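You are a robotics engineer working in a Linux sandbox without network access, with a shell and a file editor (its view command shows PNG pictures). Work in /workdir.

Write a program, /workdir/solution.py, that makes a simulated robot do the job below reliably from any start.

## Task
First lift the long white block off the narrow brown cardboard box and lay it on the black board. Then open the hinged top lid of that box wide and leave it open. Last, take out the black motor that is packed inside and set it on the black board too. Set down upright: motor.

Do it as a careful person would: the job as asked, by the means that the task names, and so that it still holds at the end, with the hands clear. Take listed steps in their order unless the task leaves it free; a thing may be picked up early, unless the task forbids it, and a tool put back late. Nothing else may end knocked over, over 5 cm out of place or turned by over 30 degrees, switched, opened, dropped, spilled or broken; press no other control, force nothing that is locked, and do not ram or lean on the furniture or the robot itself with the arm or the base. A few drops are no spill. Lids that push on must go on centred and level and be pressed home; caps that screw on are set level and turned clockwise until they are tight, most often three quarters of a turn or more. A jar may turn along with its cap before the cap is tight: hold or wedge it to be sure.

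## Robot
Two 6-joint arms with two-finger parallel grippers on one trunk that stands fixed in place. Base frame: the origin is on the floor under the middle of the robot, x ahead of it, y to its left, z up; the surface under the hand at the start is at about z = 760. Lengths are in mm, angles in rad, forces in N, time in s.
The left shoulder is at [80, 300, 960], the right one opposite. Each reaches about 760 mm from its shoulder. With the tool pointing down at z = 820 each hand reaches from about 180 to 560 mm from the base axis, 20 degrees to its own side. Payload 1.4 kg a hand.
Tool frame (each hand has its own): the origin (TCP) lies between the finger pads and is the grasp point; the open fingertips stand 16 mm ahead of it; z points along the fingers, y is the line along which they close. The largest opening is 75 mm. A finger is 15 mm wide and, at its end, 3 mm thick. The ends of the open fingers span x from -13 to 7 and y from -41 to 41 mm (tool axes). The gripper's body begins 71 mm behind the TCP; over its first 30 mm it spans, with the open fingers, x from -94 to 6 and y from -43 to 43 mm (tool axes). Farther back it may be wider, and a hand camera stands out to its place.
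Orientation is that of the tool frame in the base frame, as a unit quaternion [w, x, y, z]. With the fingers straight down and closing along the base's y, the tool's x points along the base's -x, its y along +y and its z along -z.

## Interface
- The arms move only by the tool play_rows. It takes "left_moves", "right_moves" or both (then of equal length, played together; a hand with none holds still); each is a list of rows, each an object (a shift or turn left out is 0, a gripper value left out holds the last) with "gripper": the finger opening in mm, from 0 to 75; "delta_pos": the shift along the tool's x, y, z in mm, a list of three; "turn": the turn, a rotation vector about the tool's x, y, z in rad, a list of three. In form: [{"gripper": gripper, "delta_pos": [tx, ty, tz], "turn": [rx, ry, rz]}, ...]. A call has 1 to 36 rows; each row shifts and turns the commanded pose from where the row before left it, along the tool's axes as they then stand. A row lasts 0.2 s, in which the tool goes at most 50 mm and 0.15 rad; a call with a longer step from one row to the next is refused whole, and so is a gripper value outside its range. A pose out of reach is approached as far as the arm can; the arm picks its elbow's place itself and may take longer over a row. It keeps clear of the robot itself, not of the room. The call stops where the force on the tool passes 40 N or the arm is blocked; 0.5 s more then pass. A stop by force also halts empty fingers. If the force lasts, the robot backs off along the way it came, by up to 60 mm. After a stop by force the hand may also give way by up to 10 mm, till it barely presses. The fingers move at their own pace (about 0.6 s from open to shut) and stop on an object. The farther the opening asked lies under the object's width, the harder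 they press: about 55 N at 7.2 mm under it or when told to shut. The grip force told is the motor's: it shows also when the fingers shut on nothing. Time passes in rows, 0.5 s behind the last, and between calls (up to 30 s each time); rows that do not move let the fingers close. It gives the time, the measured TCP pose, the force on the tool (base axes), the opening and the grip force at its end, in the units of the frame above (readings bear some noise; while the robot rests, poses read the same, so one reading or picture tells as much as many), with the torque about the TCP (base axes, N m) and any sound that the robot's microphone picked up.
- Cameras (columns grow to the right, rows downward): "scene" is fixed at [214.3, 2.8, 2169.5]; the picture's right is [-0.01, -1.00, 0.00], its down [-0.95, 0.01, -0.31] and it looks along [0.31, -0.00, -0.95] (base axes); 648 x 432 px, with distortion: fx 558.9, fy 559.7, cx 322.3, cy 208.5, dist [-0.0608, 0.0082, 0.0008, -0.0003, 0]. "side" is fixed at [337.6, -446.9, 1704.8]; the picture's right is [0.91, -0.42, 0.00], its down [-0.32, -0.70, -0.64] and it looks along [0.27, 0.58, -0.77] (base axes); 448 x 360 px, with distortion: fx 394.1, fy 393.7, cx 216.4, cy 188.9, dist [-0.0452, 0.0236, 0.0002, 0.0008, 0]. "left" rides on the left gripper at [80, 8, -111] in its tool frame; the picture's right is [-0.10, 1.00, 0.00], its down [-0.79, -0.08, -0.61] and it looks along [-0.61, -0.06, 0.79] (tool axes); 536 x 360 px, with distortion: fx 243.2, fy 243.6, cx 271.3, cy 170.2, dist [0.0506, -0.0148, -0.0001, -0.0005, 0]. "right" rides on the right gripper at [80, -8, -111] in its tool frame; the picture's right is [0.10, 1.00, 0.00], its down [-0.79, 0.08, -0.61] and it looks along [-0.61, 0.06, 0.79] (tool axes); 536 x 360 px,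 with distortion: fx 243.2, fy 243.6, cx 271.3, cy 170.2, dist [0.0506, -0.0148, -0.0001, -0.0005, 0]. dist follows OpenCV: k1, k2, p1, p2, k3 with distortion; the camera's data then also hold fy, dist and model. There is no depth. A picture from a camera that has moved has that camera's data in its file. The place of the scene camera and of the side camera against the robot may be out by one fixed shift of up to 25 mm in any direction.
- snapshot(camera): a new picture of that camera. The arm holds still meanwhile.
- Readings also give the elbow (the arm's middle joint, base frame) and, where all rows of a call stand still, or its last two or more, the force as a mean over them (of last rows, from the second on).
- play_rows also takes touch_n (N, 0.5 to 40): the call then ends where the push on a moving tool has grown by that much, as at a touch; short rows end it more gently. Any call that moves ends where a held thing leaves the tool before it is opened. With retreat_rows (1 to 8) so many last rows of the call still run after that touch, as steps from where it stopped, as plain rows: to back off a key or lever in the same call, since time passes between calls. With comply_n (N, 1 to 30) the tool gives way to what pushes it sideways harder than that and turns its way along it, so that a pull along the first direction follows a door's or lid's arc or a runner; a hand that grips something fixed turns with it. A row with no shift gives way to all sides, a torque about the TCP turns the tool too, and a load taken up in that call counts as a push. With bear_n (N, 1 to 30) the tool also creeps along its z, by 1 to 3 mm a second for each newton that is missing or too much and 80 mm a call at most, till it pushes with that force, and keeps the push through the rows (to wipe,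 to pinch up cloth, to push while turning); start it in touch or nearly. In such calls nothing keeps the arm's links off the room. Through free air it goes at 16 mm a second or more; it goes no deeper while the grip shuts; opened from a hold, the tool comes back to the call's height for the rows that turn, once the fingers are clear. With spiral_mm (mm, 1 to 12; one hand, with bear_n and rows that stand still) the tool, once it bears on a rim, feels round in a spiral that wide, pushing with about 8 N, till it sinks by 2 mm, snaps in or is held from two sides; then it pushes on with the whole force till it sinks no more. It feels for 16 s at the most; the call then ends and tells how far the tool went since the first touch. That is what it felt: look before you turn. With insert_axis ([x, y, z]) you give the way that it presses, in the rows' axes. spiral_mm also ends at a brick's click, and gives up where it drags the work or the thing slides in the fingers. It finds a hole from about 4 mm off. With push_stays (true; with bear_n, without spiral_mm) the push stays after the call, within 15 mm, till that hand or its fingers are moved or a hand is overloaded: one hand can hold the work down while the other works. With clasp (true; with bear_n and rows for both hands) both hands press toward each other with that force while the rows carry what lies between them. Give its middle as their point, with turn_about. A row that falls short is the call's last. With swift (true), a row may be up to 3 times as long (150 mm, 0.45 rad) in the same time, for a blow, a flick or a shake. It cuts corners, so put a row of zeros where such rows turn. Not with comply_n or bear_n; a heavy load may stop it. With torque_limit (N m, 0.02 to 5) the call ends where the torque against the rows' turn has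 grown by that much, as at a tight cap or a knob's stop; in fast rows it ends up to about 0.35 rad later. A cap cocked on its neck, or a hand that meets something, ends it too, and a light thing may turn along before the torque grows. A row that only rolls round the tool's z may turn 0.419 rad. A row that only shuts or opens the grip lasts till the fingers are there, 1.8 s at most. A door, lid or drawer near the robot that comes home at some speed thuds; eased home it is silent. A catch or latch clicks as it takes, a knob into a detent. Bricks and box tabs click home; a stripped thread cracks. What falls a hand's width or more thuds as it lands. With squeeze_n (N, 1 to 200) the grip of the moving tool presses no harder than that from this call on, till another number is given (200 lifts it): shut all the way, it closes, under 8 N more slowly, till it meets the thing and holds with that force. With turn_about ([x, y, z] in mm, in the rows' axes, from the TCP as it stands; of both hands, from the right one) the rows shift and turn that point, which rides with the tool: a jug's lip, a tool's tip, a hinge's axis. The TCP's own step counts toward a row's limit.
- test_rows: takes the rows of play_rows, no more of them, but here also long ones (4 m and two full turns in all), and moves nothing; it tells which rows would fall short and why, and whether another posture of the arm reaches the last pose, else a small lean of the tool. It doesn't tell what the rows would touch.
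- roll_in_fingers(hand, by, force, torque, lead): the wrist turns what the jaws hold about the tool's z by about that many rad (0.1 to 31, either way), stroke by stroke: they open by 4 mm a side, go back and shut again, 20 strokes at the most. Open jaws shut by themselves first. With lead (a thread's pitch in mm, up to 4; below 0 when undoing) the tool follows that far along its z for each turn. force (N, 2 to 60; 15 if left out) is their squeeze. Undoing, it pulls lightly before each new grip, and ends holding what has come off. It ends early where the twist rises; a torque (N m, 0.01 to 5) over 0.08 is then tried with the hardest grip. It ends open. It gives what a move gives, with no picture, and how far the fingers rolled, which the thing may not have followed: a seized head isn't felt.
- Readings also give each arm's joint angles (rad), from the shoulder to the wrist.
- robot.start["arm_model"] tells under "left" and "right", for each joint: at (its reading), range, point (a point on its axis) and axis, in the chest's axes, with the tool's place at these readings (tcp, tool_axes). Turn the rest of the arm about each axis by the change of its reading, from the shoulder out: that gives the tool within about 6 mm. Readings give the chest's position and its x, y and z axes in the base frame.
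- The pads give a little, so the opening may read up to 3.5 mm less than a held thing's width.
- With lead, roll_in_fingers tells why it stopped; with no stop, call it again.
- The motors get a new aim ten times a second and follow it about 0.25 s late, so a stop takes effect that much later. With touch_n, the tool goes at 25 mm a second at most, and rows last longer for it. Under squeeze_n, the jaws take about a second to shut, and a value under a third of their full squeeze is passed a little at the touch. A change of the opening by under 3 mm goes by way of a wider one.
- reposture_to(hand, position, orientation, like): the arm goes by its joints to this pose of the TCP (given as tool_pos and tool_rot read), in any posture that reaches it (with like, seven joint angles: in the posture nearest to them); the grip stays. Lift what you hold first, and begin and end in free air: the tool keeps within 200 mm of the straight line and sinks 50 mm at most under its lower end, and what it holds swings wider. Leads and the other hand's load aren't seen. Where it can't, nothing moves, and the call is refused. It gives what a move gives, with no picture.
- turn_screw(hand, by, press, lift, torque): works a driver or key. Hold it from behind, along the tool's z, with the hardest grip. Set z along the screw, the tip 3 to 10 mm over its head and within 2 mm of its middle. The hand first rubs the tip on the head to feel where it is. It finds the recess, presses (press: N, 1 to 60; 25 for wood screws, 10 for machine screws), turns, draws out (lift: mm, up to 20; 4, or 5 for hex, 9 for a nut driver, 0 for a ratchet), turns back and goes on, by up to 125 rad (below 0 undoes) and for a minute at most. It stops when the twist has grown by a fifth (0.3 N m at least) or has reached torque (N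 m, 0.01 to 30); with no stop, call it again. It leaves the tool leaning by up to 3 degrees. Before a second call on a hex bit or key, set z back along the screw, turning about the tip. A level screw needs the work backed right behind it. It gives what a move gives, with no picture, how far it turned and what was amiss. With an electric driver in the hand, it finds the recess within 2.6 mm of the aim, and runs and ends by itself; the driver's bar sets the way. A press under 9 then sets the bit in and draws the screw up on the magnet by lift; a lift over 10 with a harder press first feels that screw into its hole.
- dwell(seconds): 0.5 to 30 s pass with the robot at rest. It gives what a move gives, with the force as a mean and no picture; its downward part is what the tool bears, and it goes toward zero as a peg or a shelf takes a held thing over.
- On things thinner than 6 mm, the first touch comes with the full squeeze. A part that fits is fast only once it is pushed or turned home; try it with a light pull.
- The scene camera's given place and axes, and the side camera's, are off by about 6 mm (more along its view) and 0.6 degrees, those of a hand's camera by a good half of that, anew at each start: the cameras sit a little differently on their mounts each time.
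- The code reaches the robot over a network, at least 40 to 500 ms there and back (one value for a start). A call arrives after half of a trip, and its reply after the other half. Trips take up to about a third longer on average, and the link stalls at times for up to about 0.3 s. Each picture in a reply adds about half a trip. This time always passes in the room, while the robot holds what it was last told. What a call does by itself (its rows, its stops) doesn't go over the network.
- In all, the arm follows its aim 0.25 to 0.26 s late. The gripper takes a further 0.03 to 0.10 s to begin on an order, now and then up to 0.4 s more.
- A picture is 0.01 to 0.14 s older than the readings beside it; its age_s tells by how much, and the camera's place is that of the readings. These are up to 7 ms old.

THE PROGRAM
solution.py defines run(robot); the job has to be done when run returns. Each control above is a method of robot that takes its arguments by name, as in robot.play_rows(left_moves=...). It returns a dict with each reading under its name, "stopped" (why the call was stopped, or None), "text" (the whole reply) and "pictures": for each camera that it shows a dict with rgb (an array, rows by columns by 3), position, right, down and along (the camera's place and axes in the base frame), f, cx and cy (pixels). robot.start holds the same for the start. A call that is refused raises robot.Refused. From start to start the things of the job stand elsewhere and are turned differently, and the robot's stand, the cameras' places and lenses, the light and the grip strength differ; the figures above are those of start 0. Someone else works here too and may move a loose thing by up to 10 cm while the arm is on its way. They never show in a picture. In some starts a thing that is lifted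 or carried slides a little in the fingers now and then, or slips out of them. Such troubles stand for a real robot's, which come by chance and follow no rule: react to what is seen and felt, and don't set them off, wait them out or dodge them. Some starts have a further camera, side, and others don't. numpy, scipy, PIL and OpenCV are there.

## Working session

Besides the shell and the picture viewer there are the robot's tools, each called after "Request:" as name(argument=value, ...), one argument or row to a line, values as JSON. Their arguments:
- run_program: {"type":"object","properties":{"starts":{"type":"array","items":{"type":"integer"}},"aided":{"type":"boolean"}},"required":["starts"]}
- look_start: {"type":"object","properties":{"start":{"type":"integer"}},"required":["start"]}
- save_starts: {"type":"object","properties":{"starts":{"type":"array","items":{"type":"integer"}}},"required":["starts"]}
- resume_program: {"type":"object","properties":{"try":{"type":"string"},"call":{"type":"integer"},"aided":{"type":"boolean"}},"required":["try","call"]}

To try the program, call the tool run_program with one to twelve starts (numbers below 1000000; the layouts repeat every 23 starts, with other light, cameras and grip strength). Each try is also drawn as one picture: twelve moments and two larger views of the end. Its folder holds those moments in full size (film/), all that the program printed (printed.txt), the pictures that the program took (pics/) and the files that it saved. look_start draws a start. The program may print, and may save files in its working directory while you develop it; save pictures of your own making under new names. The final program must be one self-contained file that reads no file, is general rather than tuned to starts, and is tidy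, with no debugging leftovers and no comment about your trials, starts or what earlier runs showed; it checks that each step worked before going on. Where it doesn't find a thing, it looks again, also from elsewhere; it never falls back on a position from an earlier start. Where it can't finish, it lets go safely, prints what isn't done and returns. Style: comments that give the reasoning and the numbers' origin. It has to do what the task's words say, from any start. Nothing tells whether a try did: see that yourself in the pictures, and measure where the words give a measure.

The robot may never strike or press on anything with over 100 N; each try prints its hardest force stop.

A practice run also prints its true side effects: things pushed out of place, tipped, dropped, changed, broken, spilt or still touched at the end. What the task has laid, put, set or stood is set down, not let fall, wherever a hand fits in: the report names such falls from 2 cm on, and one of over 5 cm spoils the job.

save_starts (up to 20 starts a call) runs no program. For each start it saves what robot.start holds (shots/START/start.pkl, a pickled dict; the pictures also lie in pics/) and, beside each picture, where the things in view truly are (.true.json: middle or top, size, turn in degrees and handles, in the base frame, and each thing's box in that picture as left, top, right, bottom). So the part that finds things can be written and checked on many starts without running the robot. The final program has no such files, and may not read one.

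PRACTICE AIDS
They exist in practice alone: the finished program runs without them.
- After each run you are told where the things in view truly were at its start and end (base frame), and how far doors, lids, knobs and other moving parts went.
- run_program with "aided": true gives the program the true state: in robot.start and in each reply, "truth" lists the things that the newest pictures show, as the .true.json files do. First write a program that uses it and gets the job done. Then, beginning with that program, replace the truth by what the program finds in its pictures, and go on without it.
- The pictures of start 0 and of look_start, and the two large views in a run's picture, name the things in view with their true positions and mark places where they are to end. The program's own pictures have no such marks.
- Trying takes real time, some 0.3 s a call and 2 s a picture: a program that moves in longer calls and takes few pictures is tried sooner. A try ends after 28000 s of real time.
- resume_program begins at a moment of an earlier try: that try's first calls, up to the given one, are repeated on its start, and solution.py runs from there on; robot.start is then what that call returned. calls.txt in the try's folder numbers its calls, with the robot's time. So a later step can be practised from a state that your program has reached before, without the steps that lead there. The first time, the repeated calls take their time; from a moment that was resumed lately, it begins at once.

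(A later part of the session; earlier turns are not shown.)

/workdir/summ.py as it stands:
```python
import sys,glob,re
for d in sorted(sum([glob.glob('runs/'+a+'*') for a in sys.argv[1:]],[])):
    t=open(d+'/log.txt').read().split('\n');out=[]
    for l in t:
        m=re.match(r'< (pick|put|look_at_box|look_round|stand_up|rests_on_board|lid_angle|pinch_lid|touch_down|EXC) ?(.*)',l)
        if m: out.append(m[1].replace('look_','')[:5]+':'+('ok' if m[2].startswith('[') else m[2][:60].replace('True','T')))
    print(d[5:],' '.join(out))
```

Request:
run_program(
  starts=[54,55,64,65,66,67,68,69,70,71],
)

```text
start 54: the program ran to its end; ended at 205 s after 188 calls; force stops 0; side effects: none; picture: runs/028_start54/film.png
truly, at the start (base frame, mm): white block middle [634.0, 151.0, 883.0]; black board middle [532.0, -131.0, 769.0], turned 81.0 degrees; cardboard box lid middle [588.0, 160.0, 874.0], turned to -0.0 degrees (shut 0.0, open 150.0); yellow sticky flag middle [524.0, -318.0, 760.0], turned 138.0 degrees; flat usb plug middle [466.0, 456.0, 764.0], turned -5.0 degrees; small screwdriver middle [563.0, -394.0, 767.0], turned -53.0 degrees; usb lead middle [616.0, 304.0, 764.0]; cardboard box middle [591.0, 160.0, 816.0], turned 90.0 degrees; eraser middle [450.0, -520.0, 766.0], turned -110.0 degrees; data plug middle [562.0, 456.0, 764.0], turned 30.0 degrees; yellow sticky flag middle [564.0, -143.0, 779.0], turned -9.0 degrees; driver bit middle [629.0, -398.0, 763.0], turned -88.0 degrees; sticky note pad middle [610.0, -439.0, 769.0], turned -70.0 degrees; yellow sticky flag middle [627.0, -167.0, 777.0], turned -102.0 degrees; yellow pencil middle [664.0, -426.0, 764.0], turned -92.0 degrees; data lead middle [717.0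, 243.0, 766.0]
truly, at the end (base frame, mm): white block middle [474.0, -154.0, 785.0]; black board middle [532.0, -131.0, 769.0], turned 81.0 degrees; cardboard box lid middle [768.0, 160.0, 925.0], turned to 150.0 degrees (shut 0.0, open 150.0); long stepper motor middle [547.0, -15.0, 811.0], turned 81.0 degrees; eraser middle [450.0, -520.0, 766.0], turned -110.0 degrees; flat usb plug middle [466.0, 456.0, 764.0], turned -5.0 degrees; marker pen middle [460.0, -650.0, 769.0], turned -78.0 degrees; cardboard box middle [583.0, 168.0, 816.0], turned 88.0 degrees; data plug middle [562.0, 456.0, 764.0], turned 30.0 degrees; usb lead middle [616.0, 304.0, 764.0]; yellow sticky flag middle [524.0, -318.0, 760.0], turned 138.0 degrees; small screwdriver middle [563.0, -394.0, 767.0], turned -53.0 degrees; sticky note pad middle [610.0, -439.0, 769.0], turned -70.0 degrees; driver bit middle [629.0, -398.0, 763.0], turned -88.0 degrees; yellow jar lid middle [711.0, -494.0, 844.0], turned -90.0 degrees; sponge middle [470.0, -820.0, 776.0]
truly, parts that move: cardboard box lid turns from 0 (shut) to 150 (open) degrees: -0 at the start, -0 to 150 on the way, 150 at the end; jog button slides from 0 (shut) to 3 (open) mm: -0 at the start, -0 to -0 on the way, -0 at the end; red stop knob slides from 0 (shut) to 7 (open) mm: 0 at the start, 0 to 0 on the way, 0 at the end; control box power switch turns from -9 (shut) to 9 (open) degrees: 9 at the start, 9 to 9 on the way, 9 at the end; self test button slides from 0 (shut) to 2 (open) mm: -0 at the start, -0 to -0 on the way, -0 at the end; home button slides from 0 (shut) to 2 (open) mm: -0 at the start, -0 to -0 on the way, -0 at the end; clear button slides from 0 (shut) to 2 (open) mm: -0 at the start, -0 to -0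 on the way, -0 at the end

start 55: the program ran to its end; ended at 177 s after 163 calls; force stops 0; side effects: none; picture: runs/028_start55/film.png
truly, at the start (base frame, mm): white block middle [568.0, 152.0, 883.0]; black board middle [584.0, -76.0, 768.0], turned -92.0 degrees; cardboard box lid middle [588.0, 160.0, 874.0], turned to -0.0 degrees (shut 0.0, open 150.0); yellow sticky flag middle [524.0, -318.0, 760.0], turned 138.0 degrees; flat usb plug middle [466.0, 456.0, 764.0], turned -5.0 degrees; small screwdriver middle [563.0, -394.0, 767.0], turned -53.0 degrees; usb lead middle [616.0, 304.0, 764.0]; cardboard box middle [591.0, 160.0, 816.0], turned 90.0 degrees; eraser middle [450.0, -520.0, 766.0], turned -110.0 degrees; data plug middle [562.0, 456.0, 764.0], turned 30.0 degrees; driver bit middle [629.0, -398.0, 763.0], turned -88.0 degrees; sticky note pad middle [610.0, -439.0, 769.0], turned -70.0 degrees; yellow sticky flag middle [485.0, -52.0, 777.0], turned 85.0 degrees; yellow sticky flag middle [549.0, -69.0, 779.0], turned 178.0 degrees; yellow pencil middle [664.0, -426.0, 764.0], turned -92.0 degrees; data lead middle [717.0, 243.0, 766.0]
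truly, at the end (base frame, mm): white block middle [516.0, -36.0, 785.0]; black board middle [584.0, -76.0, 768.0], turned -92.0 degrees; cardboard box lid middle [767.0, 159.0, 937.0], turned to 142.0 degrees (shut 0.0, open 150.0); long stepper motor middle [577.0, 36.0, 810.0], turned 90.0 degrees; eraser middle [450.0, -520.0, 766.0], turned -110.0 degrees; flat usb plug middle [466.0, 456.0, 764.0], turned -5.0 degrees; marker pen middle [460.0, -650.0, 769.0], turned -78.0 degrees; cardboard box middle [589.0, 159.0, 816.0], turned 90.0 degrees; usb lead middle [616.0, 304.0, 764.0]; data plug middle [562.0, 456.0, 764.0], turned 30.0 degrees; yellow sticky flag middle [524.0, -318.0, 760.0], turned 138.0 degrees; sticky note pad middle [610.0, -439.0, 769.0], turned -70.0 degrees; small screwdriver middle [563.0, -394.0, 767.0], turned -53.0 degrees; driver bit middle [629.0, -398.0, 763.0], turned -88.0 degrees; sponge middle [470.0, -820.0, 776.0]; yellow jar lid middle [711.0, -494.0, 844.0], turned -90.0 degrees
truly, parts that move: cardboard box lid turns from 0 (shut) to 150 (open) degrees: -0 at the start, -0 to 142 on the way, 142 at the end; jog button slides from 0 (shut) to 3 (open) mm: -0 at the start, -0 to -0 on the way, -0 at the end; red stop knob slides from 0 (shut) to 7 (open) mm: 0 at the start, 0 to 0 on the way, 0 at the end; control box power switch turns from -9 (shut) to 9 (open) degrees: 9 at the start, 9 to 9 on the way, 9 at the end; self test button slides from 0 (shut) to 2 (open) mm: -0 at the start, -0 to -0 on the way, -0 at the end; home button slides from 0 (shut) to 2 (open) mm: -0 at the start, -0 to -0 on the way, -0 at the end; clear button slides from 0 (shut) to 2 (open) mm: -0 at the start, -0 to -0 on the way, -0 at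 the end

start 64: the program ran to its end; ended at 159 s after 132 calls; force stops 0; side effects: none; picture: runs/028_start64/film.png
truly, at the start (base frame, mm): white block middle [564.0, 228.0, 883.0]; black board middle [473.0, -71.0, 768.0], turned 175.0 degrees; cardboard box lid middle [588.0, 210.0, 874.0], turned to -0.0 degrees (shut 0.0, open 150.0); yellow sticky flag middle [524.0, -268.0, 760.0], turned 138.0 degrees; eraser middle [450.0, -470.0, 766.0], turned -110.0 degrees; small screwdriver middle [563.0, -344.0, 767.0], turned -53.0 degrees; cardboard box middle [591.0, 210.0, 816.0], turned 90.0 degrees; flat usb plug middle [466.0, 506.0, 764.0], turned -5.0 degrees; usb lead middle [616.0, 354.0, 764.0]; sticky note pad middle [610.0, -389.0, 769.0], turned -70.0 degrees; driver bit middle [629.0, -348.0, 763.0], turned -88.0 degrees; data plug middle [562.0, 506.0, 764.0], turned 30.0 degrees; yellow pencil middle [664.0, -376.0, 764.0], turned -92.0 degrees; yellow sticky flag middle [483.0, -37.0, 779.0], turned 86.0 degrees; yellow sticky flag middle [502.0, 27.0, 777.0], turned -7.0 degrees; marker pen middle [460.0, -600.0, 769.0], turned -78.0 degrees
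truly, at the end (base frame, mm): white block middle [396.0, -55.0, 785.0]; black board middle [473.0, -71.0, 768.0], turned 175.0 degrees; cardboard box lid middle [770.0, 210.0, 930.0], turned to 146.8 degrees (shut 0.0, open 150.0); long stepper motor middle [402.0, 21.0, 810.0], turned 90.0 degrees; eraser middle [450.0, -470.0, 766.0], turned -110.0 degrees; marker pen middle [460.0, -600.0, 769.0], turned -78.0 degrees; cardboard box middle [588.0, 210.0, 816.0], turned 90.0 degrees; flat usb plug middle [466.0, 506.0, 764.0], turned -5.0 degrees; usb lead middle [616.0, 354.0, 764.0]; data plug middle [562.0, 506.0, 764.0], turned 30.0 degrees; yellow sticky flag middle [502.0, 27.0, 777.0], turned -7.0 degrees; sponge middle [470.0, -770.0, 776.0]; sticky note pad middle [610.0, -389.0, 769.0], turned -70.0 degrees; small screwdriver middle [563.0, -344.0, 767.0], turned -53.0 degrees; yellow sticky flag middle [524.0, -268.0, 760.0], turned 138.0 degrees; yellow sticky flag middle [483.0, -37.0, 779.0], turned 86.0 degrees
truly, parts that move: cardboard box lid turns from 0 (shut) to 150 (open) degrees: -0 at the start, -0 to 146.8 on the way, 146.8 at the end; jog button slides from 0 (shut) to 3 (open) mm: -0 at the start, -0 to -0 on the way, -0 at the end; red stop knob slides from 0 (shut) to 7 (open) mm: 0 at the start, 0 to 0 on the way, 0 at the end; self test button slides from 0 (shut) to 2 (open) mm: -0 at the start, -0 to -0 on the way, -0 at the end; home button slides from 0 (shut) to 2 (open) mm: -0 at the start, -0 to -0 on the way, -0 at the end; control box power switch turns from -9 (shut) to 9 (open) degrees: 9 at the start, 9 to 9 on the way, 9 at the end; clear button slides from 0 (shut) to 2 (open) mm: -0 at the start, -0 to -0 on the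 way, -0 at the end

start 65: the program ran to its end; ended at 189 s after 141 calls; force stops 0; side effects: none; picture: runs/028_start65/film.png
truly, at the start (base frame, mm): white block middle [604.0, 214.0, 883.0]; black board middle [584.0, -26.0, 768.0], turned -92.0 degrees; cardboard box lid middle [588.0, 210.0, 874.0], turned to -0.0 degrees (shut 0.0, open 150.0); yellow sticky flag middle [524.0, -268.0, 760.0], turned 138.0 degrees; eraser middle [450.0, -470.0, 766.0], turned -110.0 degrees; small screwdriver middle [563.0, -344.0, 767.0], turned -53.0 degrees; cardboard box middle [591.0, 210.0, 816.0], turned 90.0 degrees; flat usb plug middle [466.0, 506.0, 764.0], turned -5.0 degrees; usb lead middle [616.0, 354.0, 764.0]; sticky note pad middle [610.0, -389.0, 769.0], turned -70.0 degrees; driver bit middle [629.0, -348.0, 763.0], turned -88.0 degrees; data plug middle [562.0, 506.0, 764.0], turned 30.0 degrees; yellow pencil middle [664.0, -376.0, 764.0], turned -92.0 degrees; yellow sticky flag middle [485.0, -2.0, 777.0], turned 85.0 degrees; marker pen middle [460.0, -600.0, 769.0], turned -78.0 degrees; yellow sticky flag middle [549.0, -19.0, 779.0], turned 178.0 degrees
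truly, at the end (base frame, mm): white block middle [600.0, 24.0, 785.0]; black board middle [584.0, -27.0, 768.0], turned -92.0 degrees; cardboard box lid middle [774.0, 210.0, 925.0], turned to 150.0 degrees (shut 0.0, open 150.0); long stepper motor middle [604.0, 103.0, 810.0], turned 83.0 degrees; eraser middle [450.0, -470.0, 766.0], turned -110.0 degrees; marker pen middle [460.0, -600.0, 769.0], turned -78.0 degrees; cardboard box middle [588.0, 211.0, 816.0], turned 90.0 degrees; flat usb plug middle [466.0, 506.0, 764.0], turned -5.0 degrees; usb lead middle [616.0, 354.0, 764.0]; data plug middle [562.0, 506.0, 764.0], turned 30.0 degrees; sponge middle [470.0, -770.0, 776.0]; yellow sticky flag middle [485.0, -2.0, 777.0], turned 85.0 degrees; sticky note pad middle [610.0, -389.0, 769.0], turned -70.0 degrees; small screwdriver middle [563.0, -344.0, 767.0], turned -53.0 degrees; yellow sticky flag middle [524.0, -268.0, 760.0], turned 138.0 degrees; aa battery middle [650.0, -598.0, 767.0], turned 0.0 degrees
truly, parts that move: cardboard box lid turns from 0 (shut) to 150 (open) degrees: -0 at the start, -0 to 150 on the way, 150 at the end; jog button slides from 0 (shut) to 3 (open) mm: -0 at the start, -0 to -0 on the way, -0 at the end; red stop knob slides from 0 (shut) to 7 (open) mm: 0 at the start, 0 to 0 on the way, 0 at the end; self test button slides from 0 (shut) to 2 (open) mm: -0 at the start, -0 to -0 on the way, -0 at the end; control box power switch turns from -9 (shut) to 9 (open) degrees: 9 at the start, 9 to 9 on the way, 9 at the end; home button slides from 0 (shut) to 2 (open) mm: -0 at the start, -0 to -0 on the way, -0 at the end; clear button slides from 0 (shut) to 2 (open) mm: -0 at the start, -0 to -0 on the way, -0 at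 the end

start 66: the program ran to its end; ended at 291 s after 232 calls; force stops 0; side effects: none; picture: runs/028_start66/film.png
truly, at the start (base frame, mm): white block middle [613.0, 160.0, 883.0]; black board middle [547.0, -113.0, 768.0], turned 179.0 degrees; cardboard box lid middle [588.0, 160.0, 874.0], turned to -0.0 degrees (shut 0.0, open 150.0); yellow sticky flag middle [524.0, -318.0, 760.0], turned 138.0 degrees; flat usb plug middle [466.0, 456.0, 764.0], turned -5.0 degrees; small screwdriver middle [563.0, -394.0, 767.0], turned -53.0 degrees; usb lead middle [616.0, 304.0, 764.0]; cardboard box middle [591.0, 160.0, 816.0], turned 90.0 degrees; eraser middle [450.0, -520.0, 766.0], turned -110.0 degrees; data plug middle [562.0, 456.0, 764.0], turned 30.0 degrees; driver bit middle [629.0, -398.0, 763.0], turned -88.0 degrees; sticky note pad middle [610.0, -439.0, 769.0], turned -70.0 degrees; yellow sticky flag middle [554.0, -78.0, 779.0], turned 90.0 degrees; yellow pencil middle [664.0, -426.0, 764.0], turned -92.0 degrees; data lead middle [717.0, 243.0, 766.0]; yellow sticky flag middle [569.0, -14.0, 777.0], turned -3.0 degrees
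truly, at the end (base frame, mm): white block middle [467.0, -119.0, 785.0]; black board middle [547.0, -113.0, 768.0], turned 179.0 degrees; cardboard box lid middle [771.0, 163.0, 932.0], turned to 145.1 degrees (shut 0.0, open 150.0); long stepper motor middle [475.0, -12.0, 810.0], turned 93.0 degrees; eraser middle [450.0, -520.0, 766.0], turned -110.0 degrees; marker pen middle [460.0, -650.0, 769.0], turned -78.0 degrees; cardboard box middle [590.0, 162.0, 816.0], turned 90.0 degrees; data plug middle [562.0, 456.0, 764.0], turned 30.0 degrees; usb lead middle [616.0, 304.0, 764.0]; yellow sticky flag middle [524.0, -318.0, 760.0], turned 138.0 degrees; small screwdriver middle [563.0, -394.0, 767.0], turned -53.0 degrees; sticky note pad middle [610.0, -439.0, 769.0], turned -70.0 degrees; driver bit middle [629.0, -398.0, 763.0], turned -88.0 degrees; yellow jar lid middle [711.0, -494.0, 844.0], turned -90.0 degrees; yellow pencil middle [664.0, -426.0, 764.0], turned -92.0 degrees; data lead middle [717.0, 243.0, 766.0]
truly, parts that move: cardboard box lid turns from 0 (shut) to 150 (open) degrees: -0 at the start, -0 to 145.1 on the way, 145.1 at the end; jog button slides from 0 (shut) to 3 (open) mm: -0 at the start, -0 to -0 on the way, -0 at the end; red stop knob slides from 0 (shut) to 7 (open) mm: 0 at the start, 0 to 0 on the way, 0 at the end; self test button slides from 0 (shut) to 2 (open) mm: -0 at the start, -0 to -0 on the way, -0 at the end; home button slides from 0 (shut) to 2 (open) mm: -0 at the start, -0 to -0 on the way, -0 at the end; control box power switch turns from -9 (shut) to 9 (open) degrees: 9 at the start, 9 to 9 on the way, 9 at the end; clear button slides from 0 (shut) to 2 (open) mm: -0 at the start, -0 to -0 on the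 way, -0 at the end

start 67: the program ran to its end; ended at 197 s after 143 calls; force stops 0; side effects: none; picture: runs/028_start67/film.png
truly, at the start (base frame, mm): white block middle [613.0, 160.0, 883.0]; black board middle [493.0, -116.0, 769.0], turned -98.0 degrees; cardboard box lid middle [588.0, 160.0, 874.0], turned to -0.0 degrees (shut 0.0, open 150.0); yellow sticky flag middle [524.0, -318.0, 760.0], turned 138.0 degrees; flat usb plug middle [466.0, 456.0, 764.0], turned -5.0 degrees; small screwdriver middle [563.0, -394.0, 767.0], turned -53.0 degrees; yellow sticky flag middle [460.0, -105.0, 779.0], turned 172.0 degrees; yellow sticky flag middle [397.0, -81.0, 777.0], turned 79.0 degrees; usb lead middle [616.0, 304.0, 764.0]; cardboard box middle [591.0, 160.0, 816.0], turned 90.0 degrees; eraser middle [450.0, -520.0, 766.0], turned -110.0 degrees; data plug middle [562.0, 456.0, 764.0], turned 30.0 degrees; driver bit middle [629.0, -398.0, 763.0], turned -88.0 degrees; sticky note pad middle [610.0, -439.0, 769.0], turned -70.0 degrees; yellow pencil middle [664.0, -426.0, 764.0], turned -92.0 degrees; data lead middle [717.0, 243.0, 766.0]
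truly, at the end (base frame, mm): white block middle [448.0, 20.0, 785.0]; black board middle [493.0, -116.0, 769.0], turned -98.0 degrees; cardboard box lid middle [771.0, 160.0, 934.0], turned to 143.8 degrees (shut 0.0, open 150.0); long stepper motor middle [566.0, -13.0, 811.0], turned 71.0 degrees; eraser middle [450.0, -520.0, 766.0], turned -110.0 degrees; marker pen middle [460.0, -650.0, 769.0], turned -78.0 degrees; cardboard box middle [591.0, 159.0, 816.0], turned 90.0 degrees; data plug middle [562.0, 456.0, 764.0], turned 30.0 degrees; usb lead middle [616.0, 304.0, 764.0]; yellow sticky flag middle [524.0, -318.0, 760.0], turned 138.0 degrees; sticky note pad middle [610.0, -439.0, 769.0], turned -70.0 degrees; small screwdriver middle [563.0, -394.0, 767.0], turned -53.0 degrees; driver bit middle [629.0, -398.0, 763.0], turned -88.0 degrees; yellow jar lid middle [711.0, -494.0, 844.0], turned -90.0 degrees; yellow pencil middle [664.0, -426.0, 764.0], turned -92.0 degrees; sponge middle [470.0, -820.0, 776.0]
truly, parts that move: cardboard box lid turns from 0 (shut) to 150 (open) degrees: -0 at the start, -0 to 143.8 on the way, 143.8 at the end; jog button slides from 0 (shut) to 3 (open) mm: -0 at the start, -0 to -0 on the way, -0 at the end; red stop knob slides from 0 (shut) to 7 (open) mm: 0 at the start, 0 to 0 on the way, 0 at the end; self test button slides from 0 (shut) to 2 (open) mm: -0 at the start, -0 to -0 on the way, -0 at the end; control box power switch turns from -9 (shut) to 9 (open) degrees: 9 at the start, 9 to 9 on the way, 9 at the end; home button slides from 0 (shut) to 2 (open) mm: -0 at the start, -0 to -0 on the way, -0 at the end; clear button slides from 0 (shut) to 2 (open) mm: -0 at the start, -0 to -0 on the way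, -0 at the end

start 68: the program ran to its end; ended at 202 s after 188 calls; force stops 0; side effects: none; picture: runs/028_start68/film.png
truly, at the start (base frame, mm): white block middle [622.0, 146.0, 883.0]; black board middle [507.0, -84.0, 768.0], turned -1.0 degrees; cardboard box lid middle [588.0, 160.0, 874.0], turned to -0.0 degrees (shut 0.0, open 150.0); yellow sticky flag middle [484.0, -183.0, 777.0], turned 176.0 degrees; yellow sticky flag middle [524.0, -318.0, 760.0], turned 138.0 degrees; flat usb plug middle [466.0, 456.0, 764.0], turned -5.0 degrees; yellow sticky flag middle [500.0, -119.0, 779.0], turned -91.0 degrees; small screwdriver middle [563.0, -394.0, 767.0], turned -53.0 degrees; usb lead middle [616.0, 304.0, 764.0]; cardboard box middle [591.0, 160.0, 816.0], turned 90.0 degrees; data plug middle [562.0, 456.0, 764.0], turned 30.0 degrees; eraser middle [450.0, -520.0, 766.0], turned -110.0 degrees; driver bit middle [629.0, -398.0, 763.0], turned -88.0 degrees; sticky note pad middle [610.0, -439.0, 769.0], turned -70.0 degrees; yellow pencil middle [664.0, -426.0, 764.0], turned -92.0 degrees; data lead middle [717.0, 243.0, 766.0]
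truly, at the end (base frame, mm): white block middle [454.0, -2.0, 785.0]; black board middle [507.0, -84.0, 768.0], turned -1.0 degrees; cardboard box lid middle [795.0, 172.0, 935.0], turned to 143.3 degrees (shut 0.0, open 150.0); long stepper motor middle [576.0, 6.0, 810.0], turned 86.0 degrees; eraser middle [450.0, -520.0, 766.0], turned -110.0 degrees; flat usb plug middle [466.0, 456.0, 764.0], turned -5.0 degrees; marker pen middle [460.0, -650.0, 769.0], turned -78.0 degrees; cardboard box middle [616.0, 180.0, 816.0], turned 87.0 degrees; usb lead middle [616.0, 304.0, 764.0]; data plug middle [562.0, 456.0, 764.0], turned 30.0 degrees; yellow sticky flag middle [524.0, -318.0, 760.0], turned 138.0 degrees; small screwdriver middle [563.0, -394.0, 767.0], turned -53.0 degrees; sticky note pad middle [610.0, -439.0, 769.0], turned -70.0 degrees; driver bit middle [629.0, -398.0, 763.0], turned -88.0 degrees; yellow jar lid middle [711.0, -494.0, 844.0], turned -90.0 degrees; yellow pencil middle [664.0, -426.0, 764.0], turned -92.0 degrees
truly, parts that move: cardboard box lid turns from 0 (shut) to 150 (open) degrees: -0 at the start, -0 to 143.3 on the way, 143.3 at the end; jog button slides from 0 (shut) to 3 (open) mm: -0 at the start, -0 to -0 on the way, -0 at the end; red stop knob slides from 0 (shut) to 7 (open) mm: 0 at the start, 0 to 0 on the way, 0 at the end; control box power switch turns from -9 (shut) to 9 (open) degrees: 9 at the start, 9 to 9 on the way, 9 at the end; self test button slides from 0 (shut) to 2 (open) mm: -0 at the start, -0 to -0 on the way, -0 at the end; home button slides from 0 (shut) to 2 (open) mm: -0 at the start, -0 to -0 on the way, -0 at the end; clear button slides from 0 (shut) to 2 (open) mm: -0 at the start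, -0 to -0 on the way, -0 at the end

start 69: the program ran to its end; ended at 149 s after 135 calls; force stops 0; side effects: none; picture: runs/028_start69/film.png
truly, at the start (base frame, mm): white block middle [592.0, 156.0, 883.0]; black board middle [515.0, -78.0, 768.0], turned -170.0 degrees; cardboard box lid middle [588.0, 160.0, 874.0], turned to -0.0 degrees (shut 0.0, open 150.0); yellow sticky flag middle [524.0, -318.0, 760.0], turned 138.0 degrees; flat usb plug middle [466.0, 456.0, 764.0], turned -5.0 degrees; small screwdriver middle [563.0, -394.0, 767.0], turned -53.0 degrees; usb lead middle [616.0, 304.0, 764.0]; cardboard box middle [591.0, 160.0, 816.0], turned 90.0 degrees; data plug middle [562.0, 456.0, 764.0], turned 30.0 degrees; eraser middle [450.0, -520.0, 766.0], turned -110.0 degrees; driver bit middle [629.0, -398.0, 763.0], turned -88.0 degrees; sticky note pad middle [610.0, -439.0, 769.0], turned -70.0 degrees; yellow sticky flag middle [513.0, -42.0, 779.0], turned 101.0 degrees; yellow pencil middle [664.0, -426.0, 764.0], turned -92.0 degrees; yellow sticky flag middle [518.0, 24.0, 777.0], turned 8.0 degrees; data lead middle [717.0, 243.0, 766.0]
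truly, at the end (base frame, mm): white block middle [446.0, -88.0, 785.0]; black board middle [515.0, -78.0, 768.0], turned -170.0 degrees; cardboard box lid middle [768.0, 159.0, 936.0], turned to 142.7 degrees (shut 0.0, open 150.0); long stepper motor middle [580.0, 21.0, 810.0], turned 88.0 degrees; eraser middle [450.0, -520.0, 766.0], turned -110.0 degrees; flat usb plug middle [466.0, 456.0, 764.0], turned -5.0 degrees; marker pen middle [460.0, -650.0, 769.0], turned -78.0 degrees; cardboard box middle [589.0, 160.0, 816.0], turned 90.0 degrees; data plug middle [562.0, 456.0, 764.0], turned 30.0 degrees; usb lead middle [616.0, 304.0, 764.0]; yellow sticky flag middle [524.0, -318.0, 760.0], turned 138.0 degrees; yellow sticky flag middle [518.0, 24.0, 777.0], turned 8.0 degrees; small screwdriver middle [563.0, -394.0, 767.0], turned -53.0 degrees; sticky note pad middle [610.0, -439.0, 769.0], turned -70.0 degrees; driver bit middle [629.0, -398.0, 763.0], turned -88.0 degrees; yellow jar lid middle [711.0, -494.0, 844.0], turned -90.0 degrees
truly, parts that move: cardboard box lid turns from 0 (shut) to 150 (open) degrees: -0 at the start, -0 to 142.7 on the way, 142.7 at the end; jog button slides from 0 (shut) to 3 (open) mm: -0 at the start, -0 to -0 on the way, -0 at the end; red stop knob slides from 0 (shut) to 7 (open) mm: 0 at the start, 0 to 0 on the way, 0 at the end; self test button slides from 0 (shut) to 2 (open) mm: -0 at the start, -0 to -0 on the way, -0 at the end; control box power switch turns from -9 (shut) to 9 (open) degrees: 9 at the start, 9 to 9 on the way, 9 at the end; clear button slides from 0 (shut) to 2 (open) mm: -0 at the start, -0 to -0 on the way, -0 at the end; home button slides from 0 (shut) to 2 (open) mm: -0 at the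 start, -0 to -0 on the way, -0 at the end

start 70: the program ran to its end; ended at 154 s after 134 calls; force stops 0; side effects: none; picture: runs/028_start70/film.png
truly, at the start (base frame, mm): white block middle [613.0, 160.0, 883.0]; black board middle [492.0, -98.0, 768.0], turned -96.0 degrees; cardboard box lid middle [588.0, 160.0, 874.0], turned to -0.0 degrees (shut 0.0, open 150.0); yellow sticky flag middle [524.0, -318.0, 760.0], turned 138.0 degrees; flat usb plug middle [466.0, 456.0, 764.0], turned -5.0 degrees; small screwdriver middle [563.0, -394.0, 767.0], turned -53.0 degrees; yellow sticky flag middle [459.0, -87.0, 779.0], turned 174.0 degrees; usb lead middle [616.0, 304.0, 764.0]; cardboard box middle [591.0, 160.0, 816.0], turned 90.0 degrees; eraser middle [450.0, -520.0, 766.0], turned -110.0 degrees; data plug middle [562.0, 456.0, 764.0], turned 30.0 degrees; yellow sticky flag middle [395.0, -66.0, 777.0], turned 81.0 degrees; driver bit middle [629.0, -398.0, 763.0], turned -88.0 degrees; sticky note pad middle [610.0, -439.0, 769.0], turned -70.0 degrees; yellow pencil middle [664.0, -426.0, 764.0], turned -92.0 degrees; data lead middle [717.0, 243.0, 766.0]
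truly, at the end (base frame, mm): white block middle [463.0, 31.0, 785.0]; black board middle [492.0, -98.0, 768.0], turned -96.0 degrees; cardboard box lid middle [776.0, 159.0, 925.0], turned to 150.0 degrees (shut 0.0, open 150.0); long stepper motor middle [580.0, 20.0, 810.0], turned 90.0 degrees; eraser middle [450.0, -520.0, 766.0], turned -110.0 degrees; flat usb plug middle [466.0, 456.0, 764.0], turned -5.0 degrees; marker pen middle [460.0, -650.0, 769.0], turned -78.0 degrees; cardboard box middle [590.0, 160.0, 816.0], turned 90.0 degrees; data plug middle [562.0, 456.0, 764.0], turned 30.0 degrees; usb lead middle [616.0, 304.0, 764.0]; yellow sticky flag middle [524.0, -318.0, 760.0], turned 138.0 degrees; small screwdriver middle [563.0, -394.0, 767.0], turned -53.0 degrees; sticky note pad middle [610.0, -439.0, 769.0], turned -70.0 degrees; driver bit middle [629.0, -398.0, 763.0], turned -88.0 degrees; yellow jar lid middle [711.0, -494.0, 844.0], turned -90.0 degrees; yellow pencil middle [664.0, -426.0, 764.0], turned -92.0 degrees
truly, parts that move: cardboard box lid turns from 0 (shut) to 150 (open) degrees: -0 at the start, -0 to 150 on the way, 150 at the end; jog button slides from 0 (shut) to 3 (open) mm: -0 at the start, -0 to -0 on the way, -0 at the end; red stop knob slides from 0 (shut) to 7 (open) mm: 0 at the start, 0 to 0 on the way, 0 at the end; self test button slides from 0 (shut) to 2 (open) mm: -0 at the start, -0 to -0 on the way, -0 at the end; control box power switch turns from -9 (shut) to 9 (open) degrees: 9 at the start, 9 to 9 on the way, 9 at the end; home button slides from 0 (shut) to 2 (open) mm: -0 at the start, -0 to -0 on the way, -0 at the end; clear button slides from 0 (shut) to 2 (open) mm: -0 at the start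, -0 to -0 on the way, -0 at the end

start 71: the program ran to its end; ended at 166 s after 134 calls; force stops 0; side effects: none; picture: runs/028_start71/film.png
truly, at the start (base frame, mm): white block middle [617.0, 151.0, 883.0]; black board middle [584.0, -76.0, 768.0], turned -92.0 degrees; cardboard box lid middle [588.0, 160.0, 874.0], turned to -0.0 degrees (shut 0.0, open 150.0); yellow sticky flag middle [524.0, -318.0, 760.0], turned 138.0 degrees; flat usb plug middle [466.0, 456.0, 764.0], turned -5.0 degrees; small screwdriver middle [563.0, -394.0, 767.0], turned -53.0 degrees; usb lead middle [616.0, 304.0, 764.0]; cardboard box middle [591.0, 160.0, 816.0], turned 90.0 degrees; eraser middle [450.0, -520.0, 766.0], turned -110.0 degrees; data plug middle [562.0, 456.0, 764.0], turned 30.0 degrees; driver bit middle [629.0, -398.0, 763.0], turned -88.0 degrees; sticky note pad middle [610.0, -439.0, 769.0], turned -70.0 degrees; yellow sticky flag middle [485.0, -52.0, 777.0], turned 85.0 degrees; yellow sticky flag middle [549.0, -69.0, 779.0], turned 178.0 degrees; yellow pencil middle [664.0, -426.0, 764.0], turned -92.0 degrees; data lead middle [717.0, 243.0, 766.0]
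truly, at the end (base frame, mm): white block middle [579.0, -22.0, 785.0]; black board middle [584.0, -77.0, 768.0], turned -92.0 degrees; cardboard box lid middle [772.0, 159.0, 932.0], turned to 145.2 degrees (shut 0.0, open 150.0); long stepper motor middle [591.0, 45.0, 810.0], turned 89.0 degrees; eraser middle [450.0, -520.0, 766.0], turned -110.0 degrees; flat usb plug middle [466.0, 456.0, 764.0], turned -5.0 degrees; marker pen middle [460.0, -650.0, 769.0], turned -78.0 degrees; cardboard box middle [591.0, 160.0, 816.0], turned 90.0 degrees; data plug middle [562.0, 456.0, 764.0], turned 30.0 degrees; usb lead middle [616.0, 304.0, 764.0]; yellow sticky flag middle [524.0, -318.0, 760.0], turned 138.0 degrees; small screwdriver middle [563.0, -394.0, 767.0], turned -53.0 degrees; sticky note pad middle [610.0, -439.0, 769.0], turned -70.0 degrees; driver bit middle [629.0, -398.0, 763.0], turned -88.0 degrees; yellow jar lid middle [711.0, -494.0, 844.0], turned -90.0 degrees; data lead middle [717.0, 243.0, 766.0]
truly, parts that move: cardboard box lid turns from 0 (shut) to 150 (open) degrees: -0 at the start, -0 to 145.2 on the way, 145.2 at the end; jog button slides from 0 (shut) to 3 (open) mm: -0 at the start, -0 to -0 on the way, -0 at the end; red stop knob slides from 0 (shut) to 7 (open) mm: 0 at the start, 0 to 0 on the way, 0 at the end; self test button slides from 0 (shut) to 2 (open) mm: -0 at the start, -0 to -0 on the way, -0 at the end; home button slides from 0 (shut) to 2 (open) mm: -0 at the start, -0 to -0 on the way, -0 at the end; control box power switch turns from -9 (shut) to 9 (open) degrees: 9 at the start, 9 to 9 on the way, 9 at the end; clear button slides from 0 (shut) to 2 (open) mm: -0 at the start, -0 to -0 on the way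, -0 at the end
```

```bash
cd /workdir && python3 summ.py 028; cat runs/028*/printed.txt; grep -v "fit \['MOTOR_SIDE\|fit \['BLOCK" runs/028_start68/log.txt | awk '/^> open_lid/{f=1} f' | cut -c1-150 | head -150
```

```text
028_start54 at_bo:ok pick:T touch:T put:T round:ok rests:T lid_a:0 pinch:T lid_a:28 lid_a:140 at_bo:ok pick:T put:False at_bo:ok pick:T put:False at_bo:ok pick:T touch:T put:T round:ok rests:T round:ok rests:T lid_a:150
028_start55 at_bo:ok pick:T touch:T put:T round:ok rests:T lid_a:0 pinch:T lid_a:28 lid_a:140 at_bo:ok pick:T touch:T put:T round:ok rests:T round:ok rests:T lid_a:140
028_start64 at_bo:ok pick:T touch:T put:T round:ok rests:T lid_a:0 pinch:T lid_a:28 lid_a:150 at_bo:ok pick:T touch:T put:T round:ok rests:T round:ok rests:T lid_a:145
028_start65 at_bo:ok pick:T touch:T put:T round:ok rests:T lid_a:0 pinch:T lid_a:28 lid_a:150 at_bo:ok pick:T touch:T put:T round:ok rests:T round:ok rests:T lid_a:150
028_start66 at_bo:ok pick:T put:False at_bo:None round:ok pick:False at_bo:None round:ok pick:False at_bo:None round:ok pick:T touch:T put:T round:ok rests:T lid_a:0 pinch:T lid_a:28 lid_a:145 at_bo:ok pick:T put:False at_bo:ok pick:T touch:T put:T round:ok rests:T round:ok rests:T lid_a:145
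028_start67 at_bo:ok pick:T touch:T put:T round:ok rests:T lid_a:0 pinch:T lid_a:28 lid_a:140 at_bo:ok pick:T touch:T put:T round:ok rests:T round:ok rests:T lid_a:145
028_start68 at_bo:ok pick:T touch:T put:T round:ok rests:T lid_a:0 pinch:T lid_a:0 pinch:T lid_a:28 lid_a:145 at_bo:ok pick:T put:False at_bo:ok pick:T touch:T put:T round:ok rests:T round:ok rests:T lid_a:140
028_start69 at_bo:ok pick:T touch:T put:T round:ok rests:T lid_a:0 pinch:T lid_a:28 lid_a:140 at_bo:ok pick:T touch:T put:T round:ok rests:T round:ok rests:T lid_a:140
028_start70 at_bo:ok pick:T touch:T put:T round:ok rests:T lid_a:0 pinch:T lid_a:28 lid_a:150 at_bo:ok pick:T touch:T put:T round:ok rests:T round:ok rests:T lid_a:150
028_start71 at_bo:ok pick:T touch:T put:T round:ok rests:T lid_a:0 pinch:T lid_a:28 lid_a:145 at_bo:ok pick:T touch:T put:T round:ok rests:T round:ok rests:T lid_a:145
> open_lid
> lid_angle
   t61 mv 5 tip [476.5 154.9 996.5] aim [476.9 159.7 996.7] lean 16 bend 31 F [-9  3 -5] op 75.0  
  view 11 
     fit ['SHUT_BOX']  [591.3 157.8 761.5  -0.4] [-0.1  0.1] 0.99 107
> gape
< gape 0
< lid_angle 0
> raise_lid 2.3
> pinch_lid 2.3
   t63 mv 4 tip [512.6 159.  902.7] aim [512.3 158.4 902.2] lean 21 bend 56 F [ 6 -2  2] op 75.0  
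  view 12 
     fit ['SHUT_BOX']  [591.8 159.7 761.7  -0.1] [ 0.3 -0.6] 0.99 94
   t64 mv 4 tip [513.1 161.8 876.6] aim [512.8 159.8 882.4] lean 21 bend 63 F [ 4 -2  1] op 75.0  
  view 13 
     fit ['SHUT_BOX']  [591.9 160.  761.5  -0. ] [-0.2  0. ] 0.99 100
   t66 mv 1 tip [512.6 161.8 877. ] aim [512.9 160.  882.2] lean 21 bend 62 F [-1  0 -3] op 75.0  
  view 14 
     fit ['SHUT_BOX']  [591.5 158.5 761.7  -0.2] [0.1 0. ] 0.99 100
   t67 mv 2 tip [513.3 159.9 884.4] aim [512.5 158.7 882.4] lean 22 bend 63 F [11 -2  1] op 75.0  
  view 15 
     fit ['SHUT_BOX']  [591.2 156.9 762.2  -0.3] [-0.  -0.2] 1.00 96
   t68 mv 1 tip [511.8 158.  882.6] aim [512.2 157.4 882.9] lean 22 bend 63 F [ 6 -1  1] op 75.0  
  view 16 
     fit ['SHUT_BOX']  [591.1 157.3 761.8  -0.4] [-0.1  0. ] 1.00 97
   t69 mv 1 tip [510.6 158.1 879.2] aim [511.8 158.  879.6] lean 22 bend 64 F [ 5 -2  0] op 75.0  
   t70 mv 1 tip [511.1 158.1 877.6] aim [510.6 158.1 876.2] lean 22 bend 64 F [ 4 -1  1] op 75.0  
   t70 mv 1 tip [511.  157.3 876.2] aim [511.1 158.1 875.4] lean 22 bend 65 F [ 4 -1  0] op 75.0  
   t71 mv 1 tip [511.1 157.3 876.2] aim [511.  157.3 875. ] lean 22 bend 65 F [ 3 -1  0] op 75.0  
   t72 mv 1 tip [511.5 157.2 876. ] aim [511.1 157.3 875. ] lean 23 bend 65 F [ 4 -2  2] op 75.0  
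   t73 mv 1 tip [511.1 157.5 873.8] aim [511.5 157.2 874.8] lean 23 bend 65 F [4 0 1] op 75.0  
   t74 mv 1 tip [511.1 157.7 874.1] aim [511.1 157.5 875.8] lean 23 bend 65 F [ 7 -2 -1] op 75.0  
  view 17 
     fit ['SHUT_BOX']  [591.  157.6 762.   -0.3] [0.1 0.1] 0.99 97
PINCH at [-79.9  -0.4  -2.8]
   t75 grip 1 tip [509.5 158.2 873.8] aim None lean 22 bend 65 F [-4  2 -1] op 69.9  
< pinch_lid True
   t76 mv 5 tip [512.8 157.1 909. ] aim [515.9 158.  912.8] lean 22 bend 56 F [-10   4  -6] op 70.9  
  view 18 
> gape
< gape 0
   t78 mv 7 tip [507.6 157.9 880.8] aim [512. 158. 876.] lean 21 bend 62 F [ 5 -1  0] op 70.9  
   t79 grip 1 tip [513.  156.4 881.5] aim None lean 22 bend 62 F [ 1  0 -1] op 75.2  
   t81 mv 4 tip [473.9 156.6 909.4] aim [468.  156.7 911.5] lean 23 bend 72 F [ 5 -2  0] op 75.2  
< raise_lid -0.7
> lid_angle
   t82 mv 1 tip [468.7 158.8 927.4] aim [473.9 156.6 933. ] lean 22 bend 69 F [ 0  0 -3] op 75.2  
   t83 mv 2 tip [ 473.6  157.  1005.9] aim [476.  158.2 997. ] lean 18 bend 35 F [-9  3 -6] op 75.2  
  view 19 
     fit ['OPEN_BOX']  [584.  157.9 761.9  -0.3] [-0.1 -0.5] 1.00 51
> gape
< gape 0
< lid_angle 0
> raise_lid 1.5999999999999999
> pinch_lid 1.5999999999999999
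   t84 mv 4 tip [509.9 154.8 907. ] aim [505.  158.4 903.3] lean 22 bend 60 F [ 2 -2  3] op 75.2  
  view 20 
     fit ['SHUT_BOX']  [586.4 159.1 761.5  -0.2] [0.2 0.5] 1.00 89
   t86 mv 5 tip [505.3 159.3 884.8] aim [507.4 159.4 882.9] lean 22 bend 64 F [ 0 -1  2] op 75.2  
  view 21 
     fit ['SHUT_BOX']  [586.4 158.9 761.2  -0.3] [-0.1 -0. ] 1.00 98
   t87 mv 1 tip [505.8 159.5 882.1] aim [505.3 159.3 881.8] lean 22 bend 65 F [-8  2 -1] op 75.2  
   t88 mv 1 tip [506.8 159.8 879.9] aim [505.8 159.5 879.1] lean 22 bend 65 F [0 0 2] op 75.2  
   t89 mv 1 tip [506.3 159.8 877.2] aim [506.8 159.8 876.9] lean 22 bend 65 F [ 0 -1  1] op 75.2  
   t89 mv 1 tip [506.2 160.4 875.7] aim [506.3 159.8 875.4] lean 22 bend 66 F [ 0 -1  1] op 75.2  
   t90 mv 1 tip [506.  160.4 874.7] aim [506.2 160.4 874.5] lean 22 bend 66 F [ 0 -2  3] op 75.2  
   t91 mv 1 tip [505.5 160.5 874.5] aim [506.  160.4 876.7] lean 22 bend 66 F [ 1 -1  1] op 75.2  
  view 22 
     fit ['SHUT_BOX']  [586.4 158.8 761.6  -0.2] [0.  0.2] 0.99 102
PINCH at [-80.8   1.4  -2.1]
   t92 grip 1 tip [505.6 160.  874.5] aim None lean 22 bend 66 F [ 1 -1  3] op 70.3  
< pinch_lid True
   t95 mv 5 tip [508.7 160.3 906.4] aim [511.3 159.1 912.4] lean 22 bend 59 F [-3  0 -2] op 70.3  
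  view 23 
> gape
< gape 11
   t97 mv 7 tip [528.2 158.2 962.1] aim [528.1 159.1 958.7] lean 22 bend 35 F [ 4 -1  2] op 70.3  
  view 24 
> gape
< gape 28
   t99 grip 1 tip [528.2 158.6 962.1] aim None lean 22 bend 35 F [-1  0  0] op 75.0  
   t100 mv 4 tip [489.3 160.  985.5] aim [483.2 158.8 992.1] lean 22 bend 46 F [ 7 -2  2] op 75.0  
< raise_lid 1
> lid_angle
   t101 mv 1 tip [ 469.3  161.3 1005.1] aim [471.4 159.3 996.6] lean 17 bend 36 F [-8  4 -6] op 75.0  
  view 25 
     fit ['OPEN_BOX']  [583.5 156.7 760.4  -0.5] [-0.2 -0.6] 0.96 57
> gape
< gape 28
< lid_angle 28
> push_lid
   t103 grip 1 tip [ 468.9  161.4 1003.9] aim None lean 16 bend 36 F [-2  0  1] op 0.0  
   t106 mv 16 tip [439.4 155.3 961. ] aim [440.5 157.9 963.4] lean 64 bend 137 F [2 1 2] op 0.0  
   t108 mv 2 tip [440.  156.2 921.6] aim [440.5 157.9 918.4] lean 65 bend 143 F [0 0 3] op 0.0  
  view 26 
     fit ['OPEN_BOX'] W [584.1 151.9 762.4  -1.4] [-0.9 -0.3] 0.97 76
   t111 mv 2 tip [459.3 156.6 899.7] aim [461.1 154.5 903.4] lean 65 bend 140 F [-3  1  1] op 0.0  
   t112 mv 6 tip [537.7 154.4 911.3] aim [536.9 153.9 907.3] lean 65 bend 123 F [-2  0 -1] op 0.0  
   t114 mv 3 tip [551.5 153.7 940.9] aim [553.5 153.7 950.7] lean 68 bend 119 F [-1  0 -4] op 0.0  
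   t115 mv 4 tip [576.6 153.5 980.5] aim [577.1 153.5 981.4] lean 73 bend 113 F [-1  0 -2] op 0.0  
   t116 mv 3 tip [ 608.4  152.3 1012.9] aim [ 607.9  153.3 1005. ] lean 77 bend 106 F [-4  1  1] op 0.0  
   t118 mv 3 tip [ 642.1  154.1 1021.3] aim [ 643.7  153.  1019.9] lean 80 bend 98 F [-5  0  0] op 0.0  
   t119 mv 3 tip [ 683.   151.9 1028.5] aim [ 682.1  152.6 1024.9] lean 81 bend 86 F [-9  1  0] op 0.0  
   t120 mv 3 tip [ 719.5  152.  1016.1] aim [ 718.7  152.3 1013.1] lean 80 bend 75 F [-8  2  0] op 0.0  
   t121 mv 3 tip [748.6 150.7 993.9] aim [749.3 152.1 992.8] lean 80 bend 66 F [-4  0  0] op 0.0  
   t122 mv 2 tip [765.6 153.  973.9] aim [765.5 151.9 975.8] lean 80 bend 61 F [-8  2  2] op 0.0  
   t123 mv 2 tip [777.9 152.  957.1] aim [777.9 151.8 956.8] lean 80 bend 56 F [-8  0  1] op 0.0  
   t124 mv 3 tip [731.9 155.  982. ] aim [727.9 152.4 997.1] lean 78 bend 72 F [ 8 -2 -1] op 0.0  
   t128 mv 15 tip [ 520.   152.7 1014. ] aim [ 524.1  154.  1015.4] lean 45 bend 71 F [-4  3 -4] op 75.1  
< push_lid None
> lid_angle
   t130 mv 5 tip [ 469.2  158.8 1005.8] aim [468.5 157.6 995.4] lean 17 bend 38 F [-10   4  -7] op 75.1  
  view 27 
     fit ['OPEN_BOX']  [583.2 159.2 760.8  -0.2] [-0.  -0.1] 1.00 53
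> gape
< gape 28
< lid_angle 145
< open_lid None
> transfer motor
> look_at_box motor
   t131 mv 1 tip [468.3 159.5 994.3] aim [468.2 159.6 995.8] lean 16 bend 40 F [ 6 -2  4] op 75.1  
  view 28 
     fit ['OPEN_BOX']  [585.7 159.  761.8  -0.2] [0.  0.9] 1.00 93
     fit ['MOTOR_IN_BOX'] W [586.2 158.9 764.9  89.9] [ 0. -0.] 1.00 40
< look_at_box [586.2 158.9 764.9 -90.1] (42, 42, 67) 14
> plan_grip motor
< plan_grip [-0.  -4.  50.5] head -0 lean 32 roll 0 14.0
> pick motor 14.0
   t133 mv 4 tip [579.4 159.1 937.3] aim [582.2 158.9 933. ] lean 32 bend 43 F [-5  0 -2] op 14.3  
   t134 mv 1 tip [586.2 159.2 912. ] aim [582.2 158.9 909.8] lean 32 bend 47 F [-1  0  2] op 14.3  
  view 29 
     fit ['OPEN_BOX']  [585.7 158.4 761.6  -0.3] [-0.  -0.5] 1.00 38
     fit ['MOTOR_IN_BOX']  [586.9 158.5 763.4 -90.7] [ 0. -0.] 1.00 26
   t136 mv 7 tip [583.6 159.  838. ] aim [582.9 158.5 838.4] lean 33 bend 62 F [ 4 -2  2] op 14.3  
  view 30 
     fit ['OPEN_BOX']  [585.7 156.5 762.4  -0.6] [0.  0.2] 0.94 36
     fit ['MOTOR_IN_BOX']  [587.9 156.6 764.7 -90.3] [ 0.  -0.1] 0.97 40
   t138 mv 2 tip [581.8 158.  821.5] aim [583.9 156.6 824.2] lean 32 bend 62 F [-2  1  1] op 14.3  
   t138 mv 1 tip [583.2 157.4 819.1] aim [581.8 158.  818.5] lean 32 bend 62 F [-5  2  1] op 14.3  
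   t139 mv 1 tip [584.  157.2 817.9] aim [583.2 157.4 816.3] lean 32 bend 62 F [0 0 1] op 14.3  
   t140 mv 1 tip [583.7 157.6 815.8] aim [584.  157.2 816. ] lean 32 bend 63 F [0 0 3] op 14.3  
   t141 mv 1 tip [583.7 157.4 814.8] aim [583.7 157.6 814.6] lean 32 bend 63 F [0 0 2] op 14.3  
   t142 mv 1 tip [583.8 157.7 814.9] aim [583.7 157.4 816.8] lean 32 bend 63 F [-2  1  2] op 14.3  
   t143 grip 1 tip [583.4 157.5 814.4] aim None lean 32 bend 63 F [-5  2  0] op 4.5  
< pick True
> put
> choose_spot motor
< choose_spot [438.3 -85.4 780.3  -0.6]
   t146 mv 12 tip [577.9 158.  930.8] aim [583.4 156.5 950.1] lean 29 bend 37 F [ 6 -1 -1] op 5.5  
   t147 mv 2 tip [582.2 156.4 945. ] aim [583.4 156.5 950.1] lean 31 bend 37 F [0 0 1] op 0.1 stopped in row 2 (left hand): the held thing left the to
```

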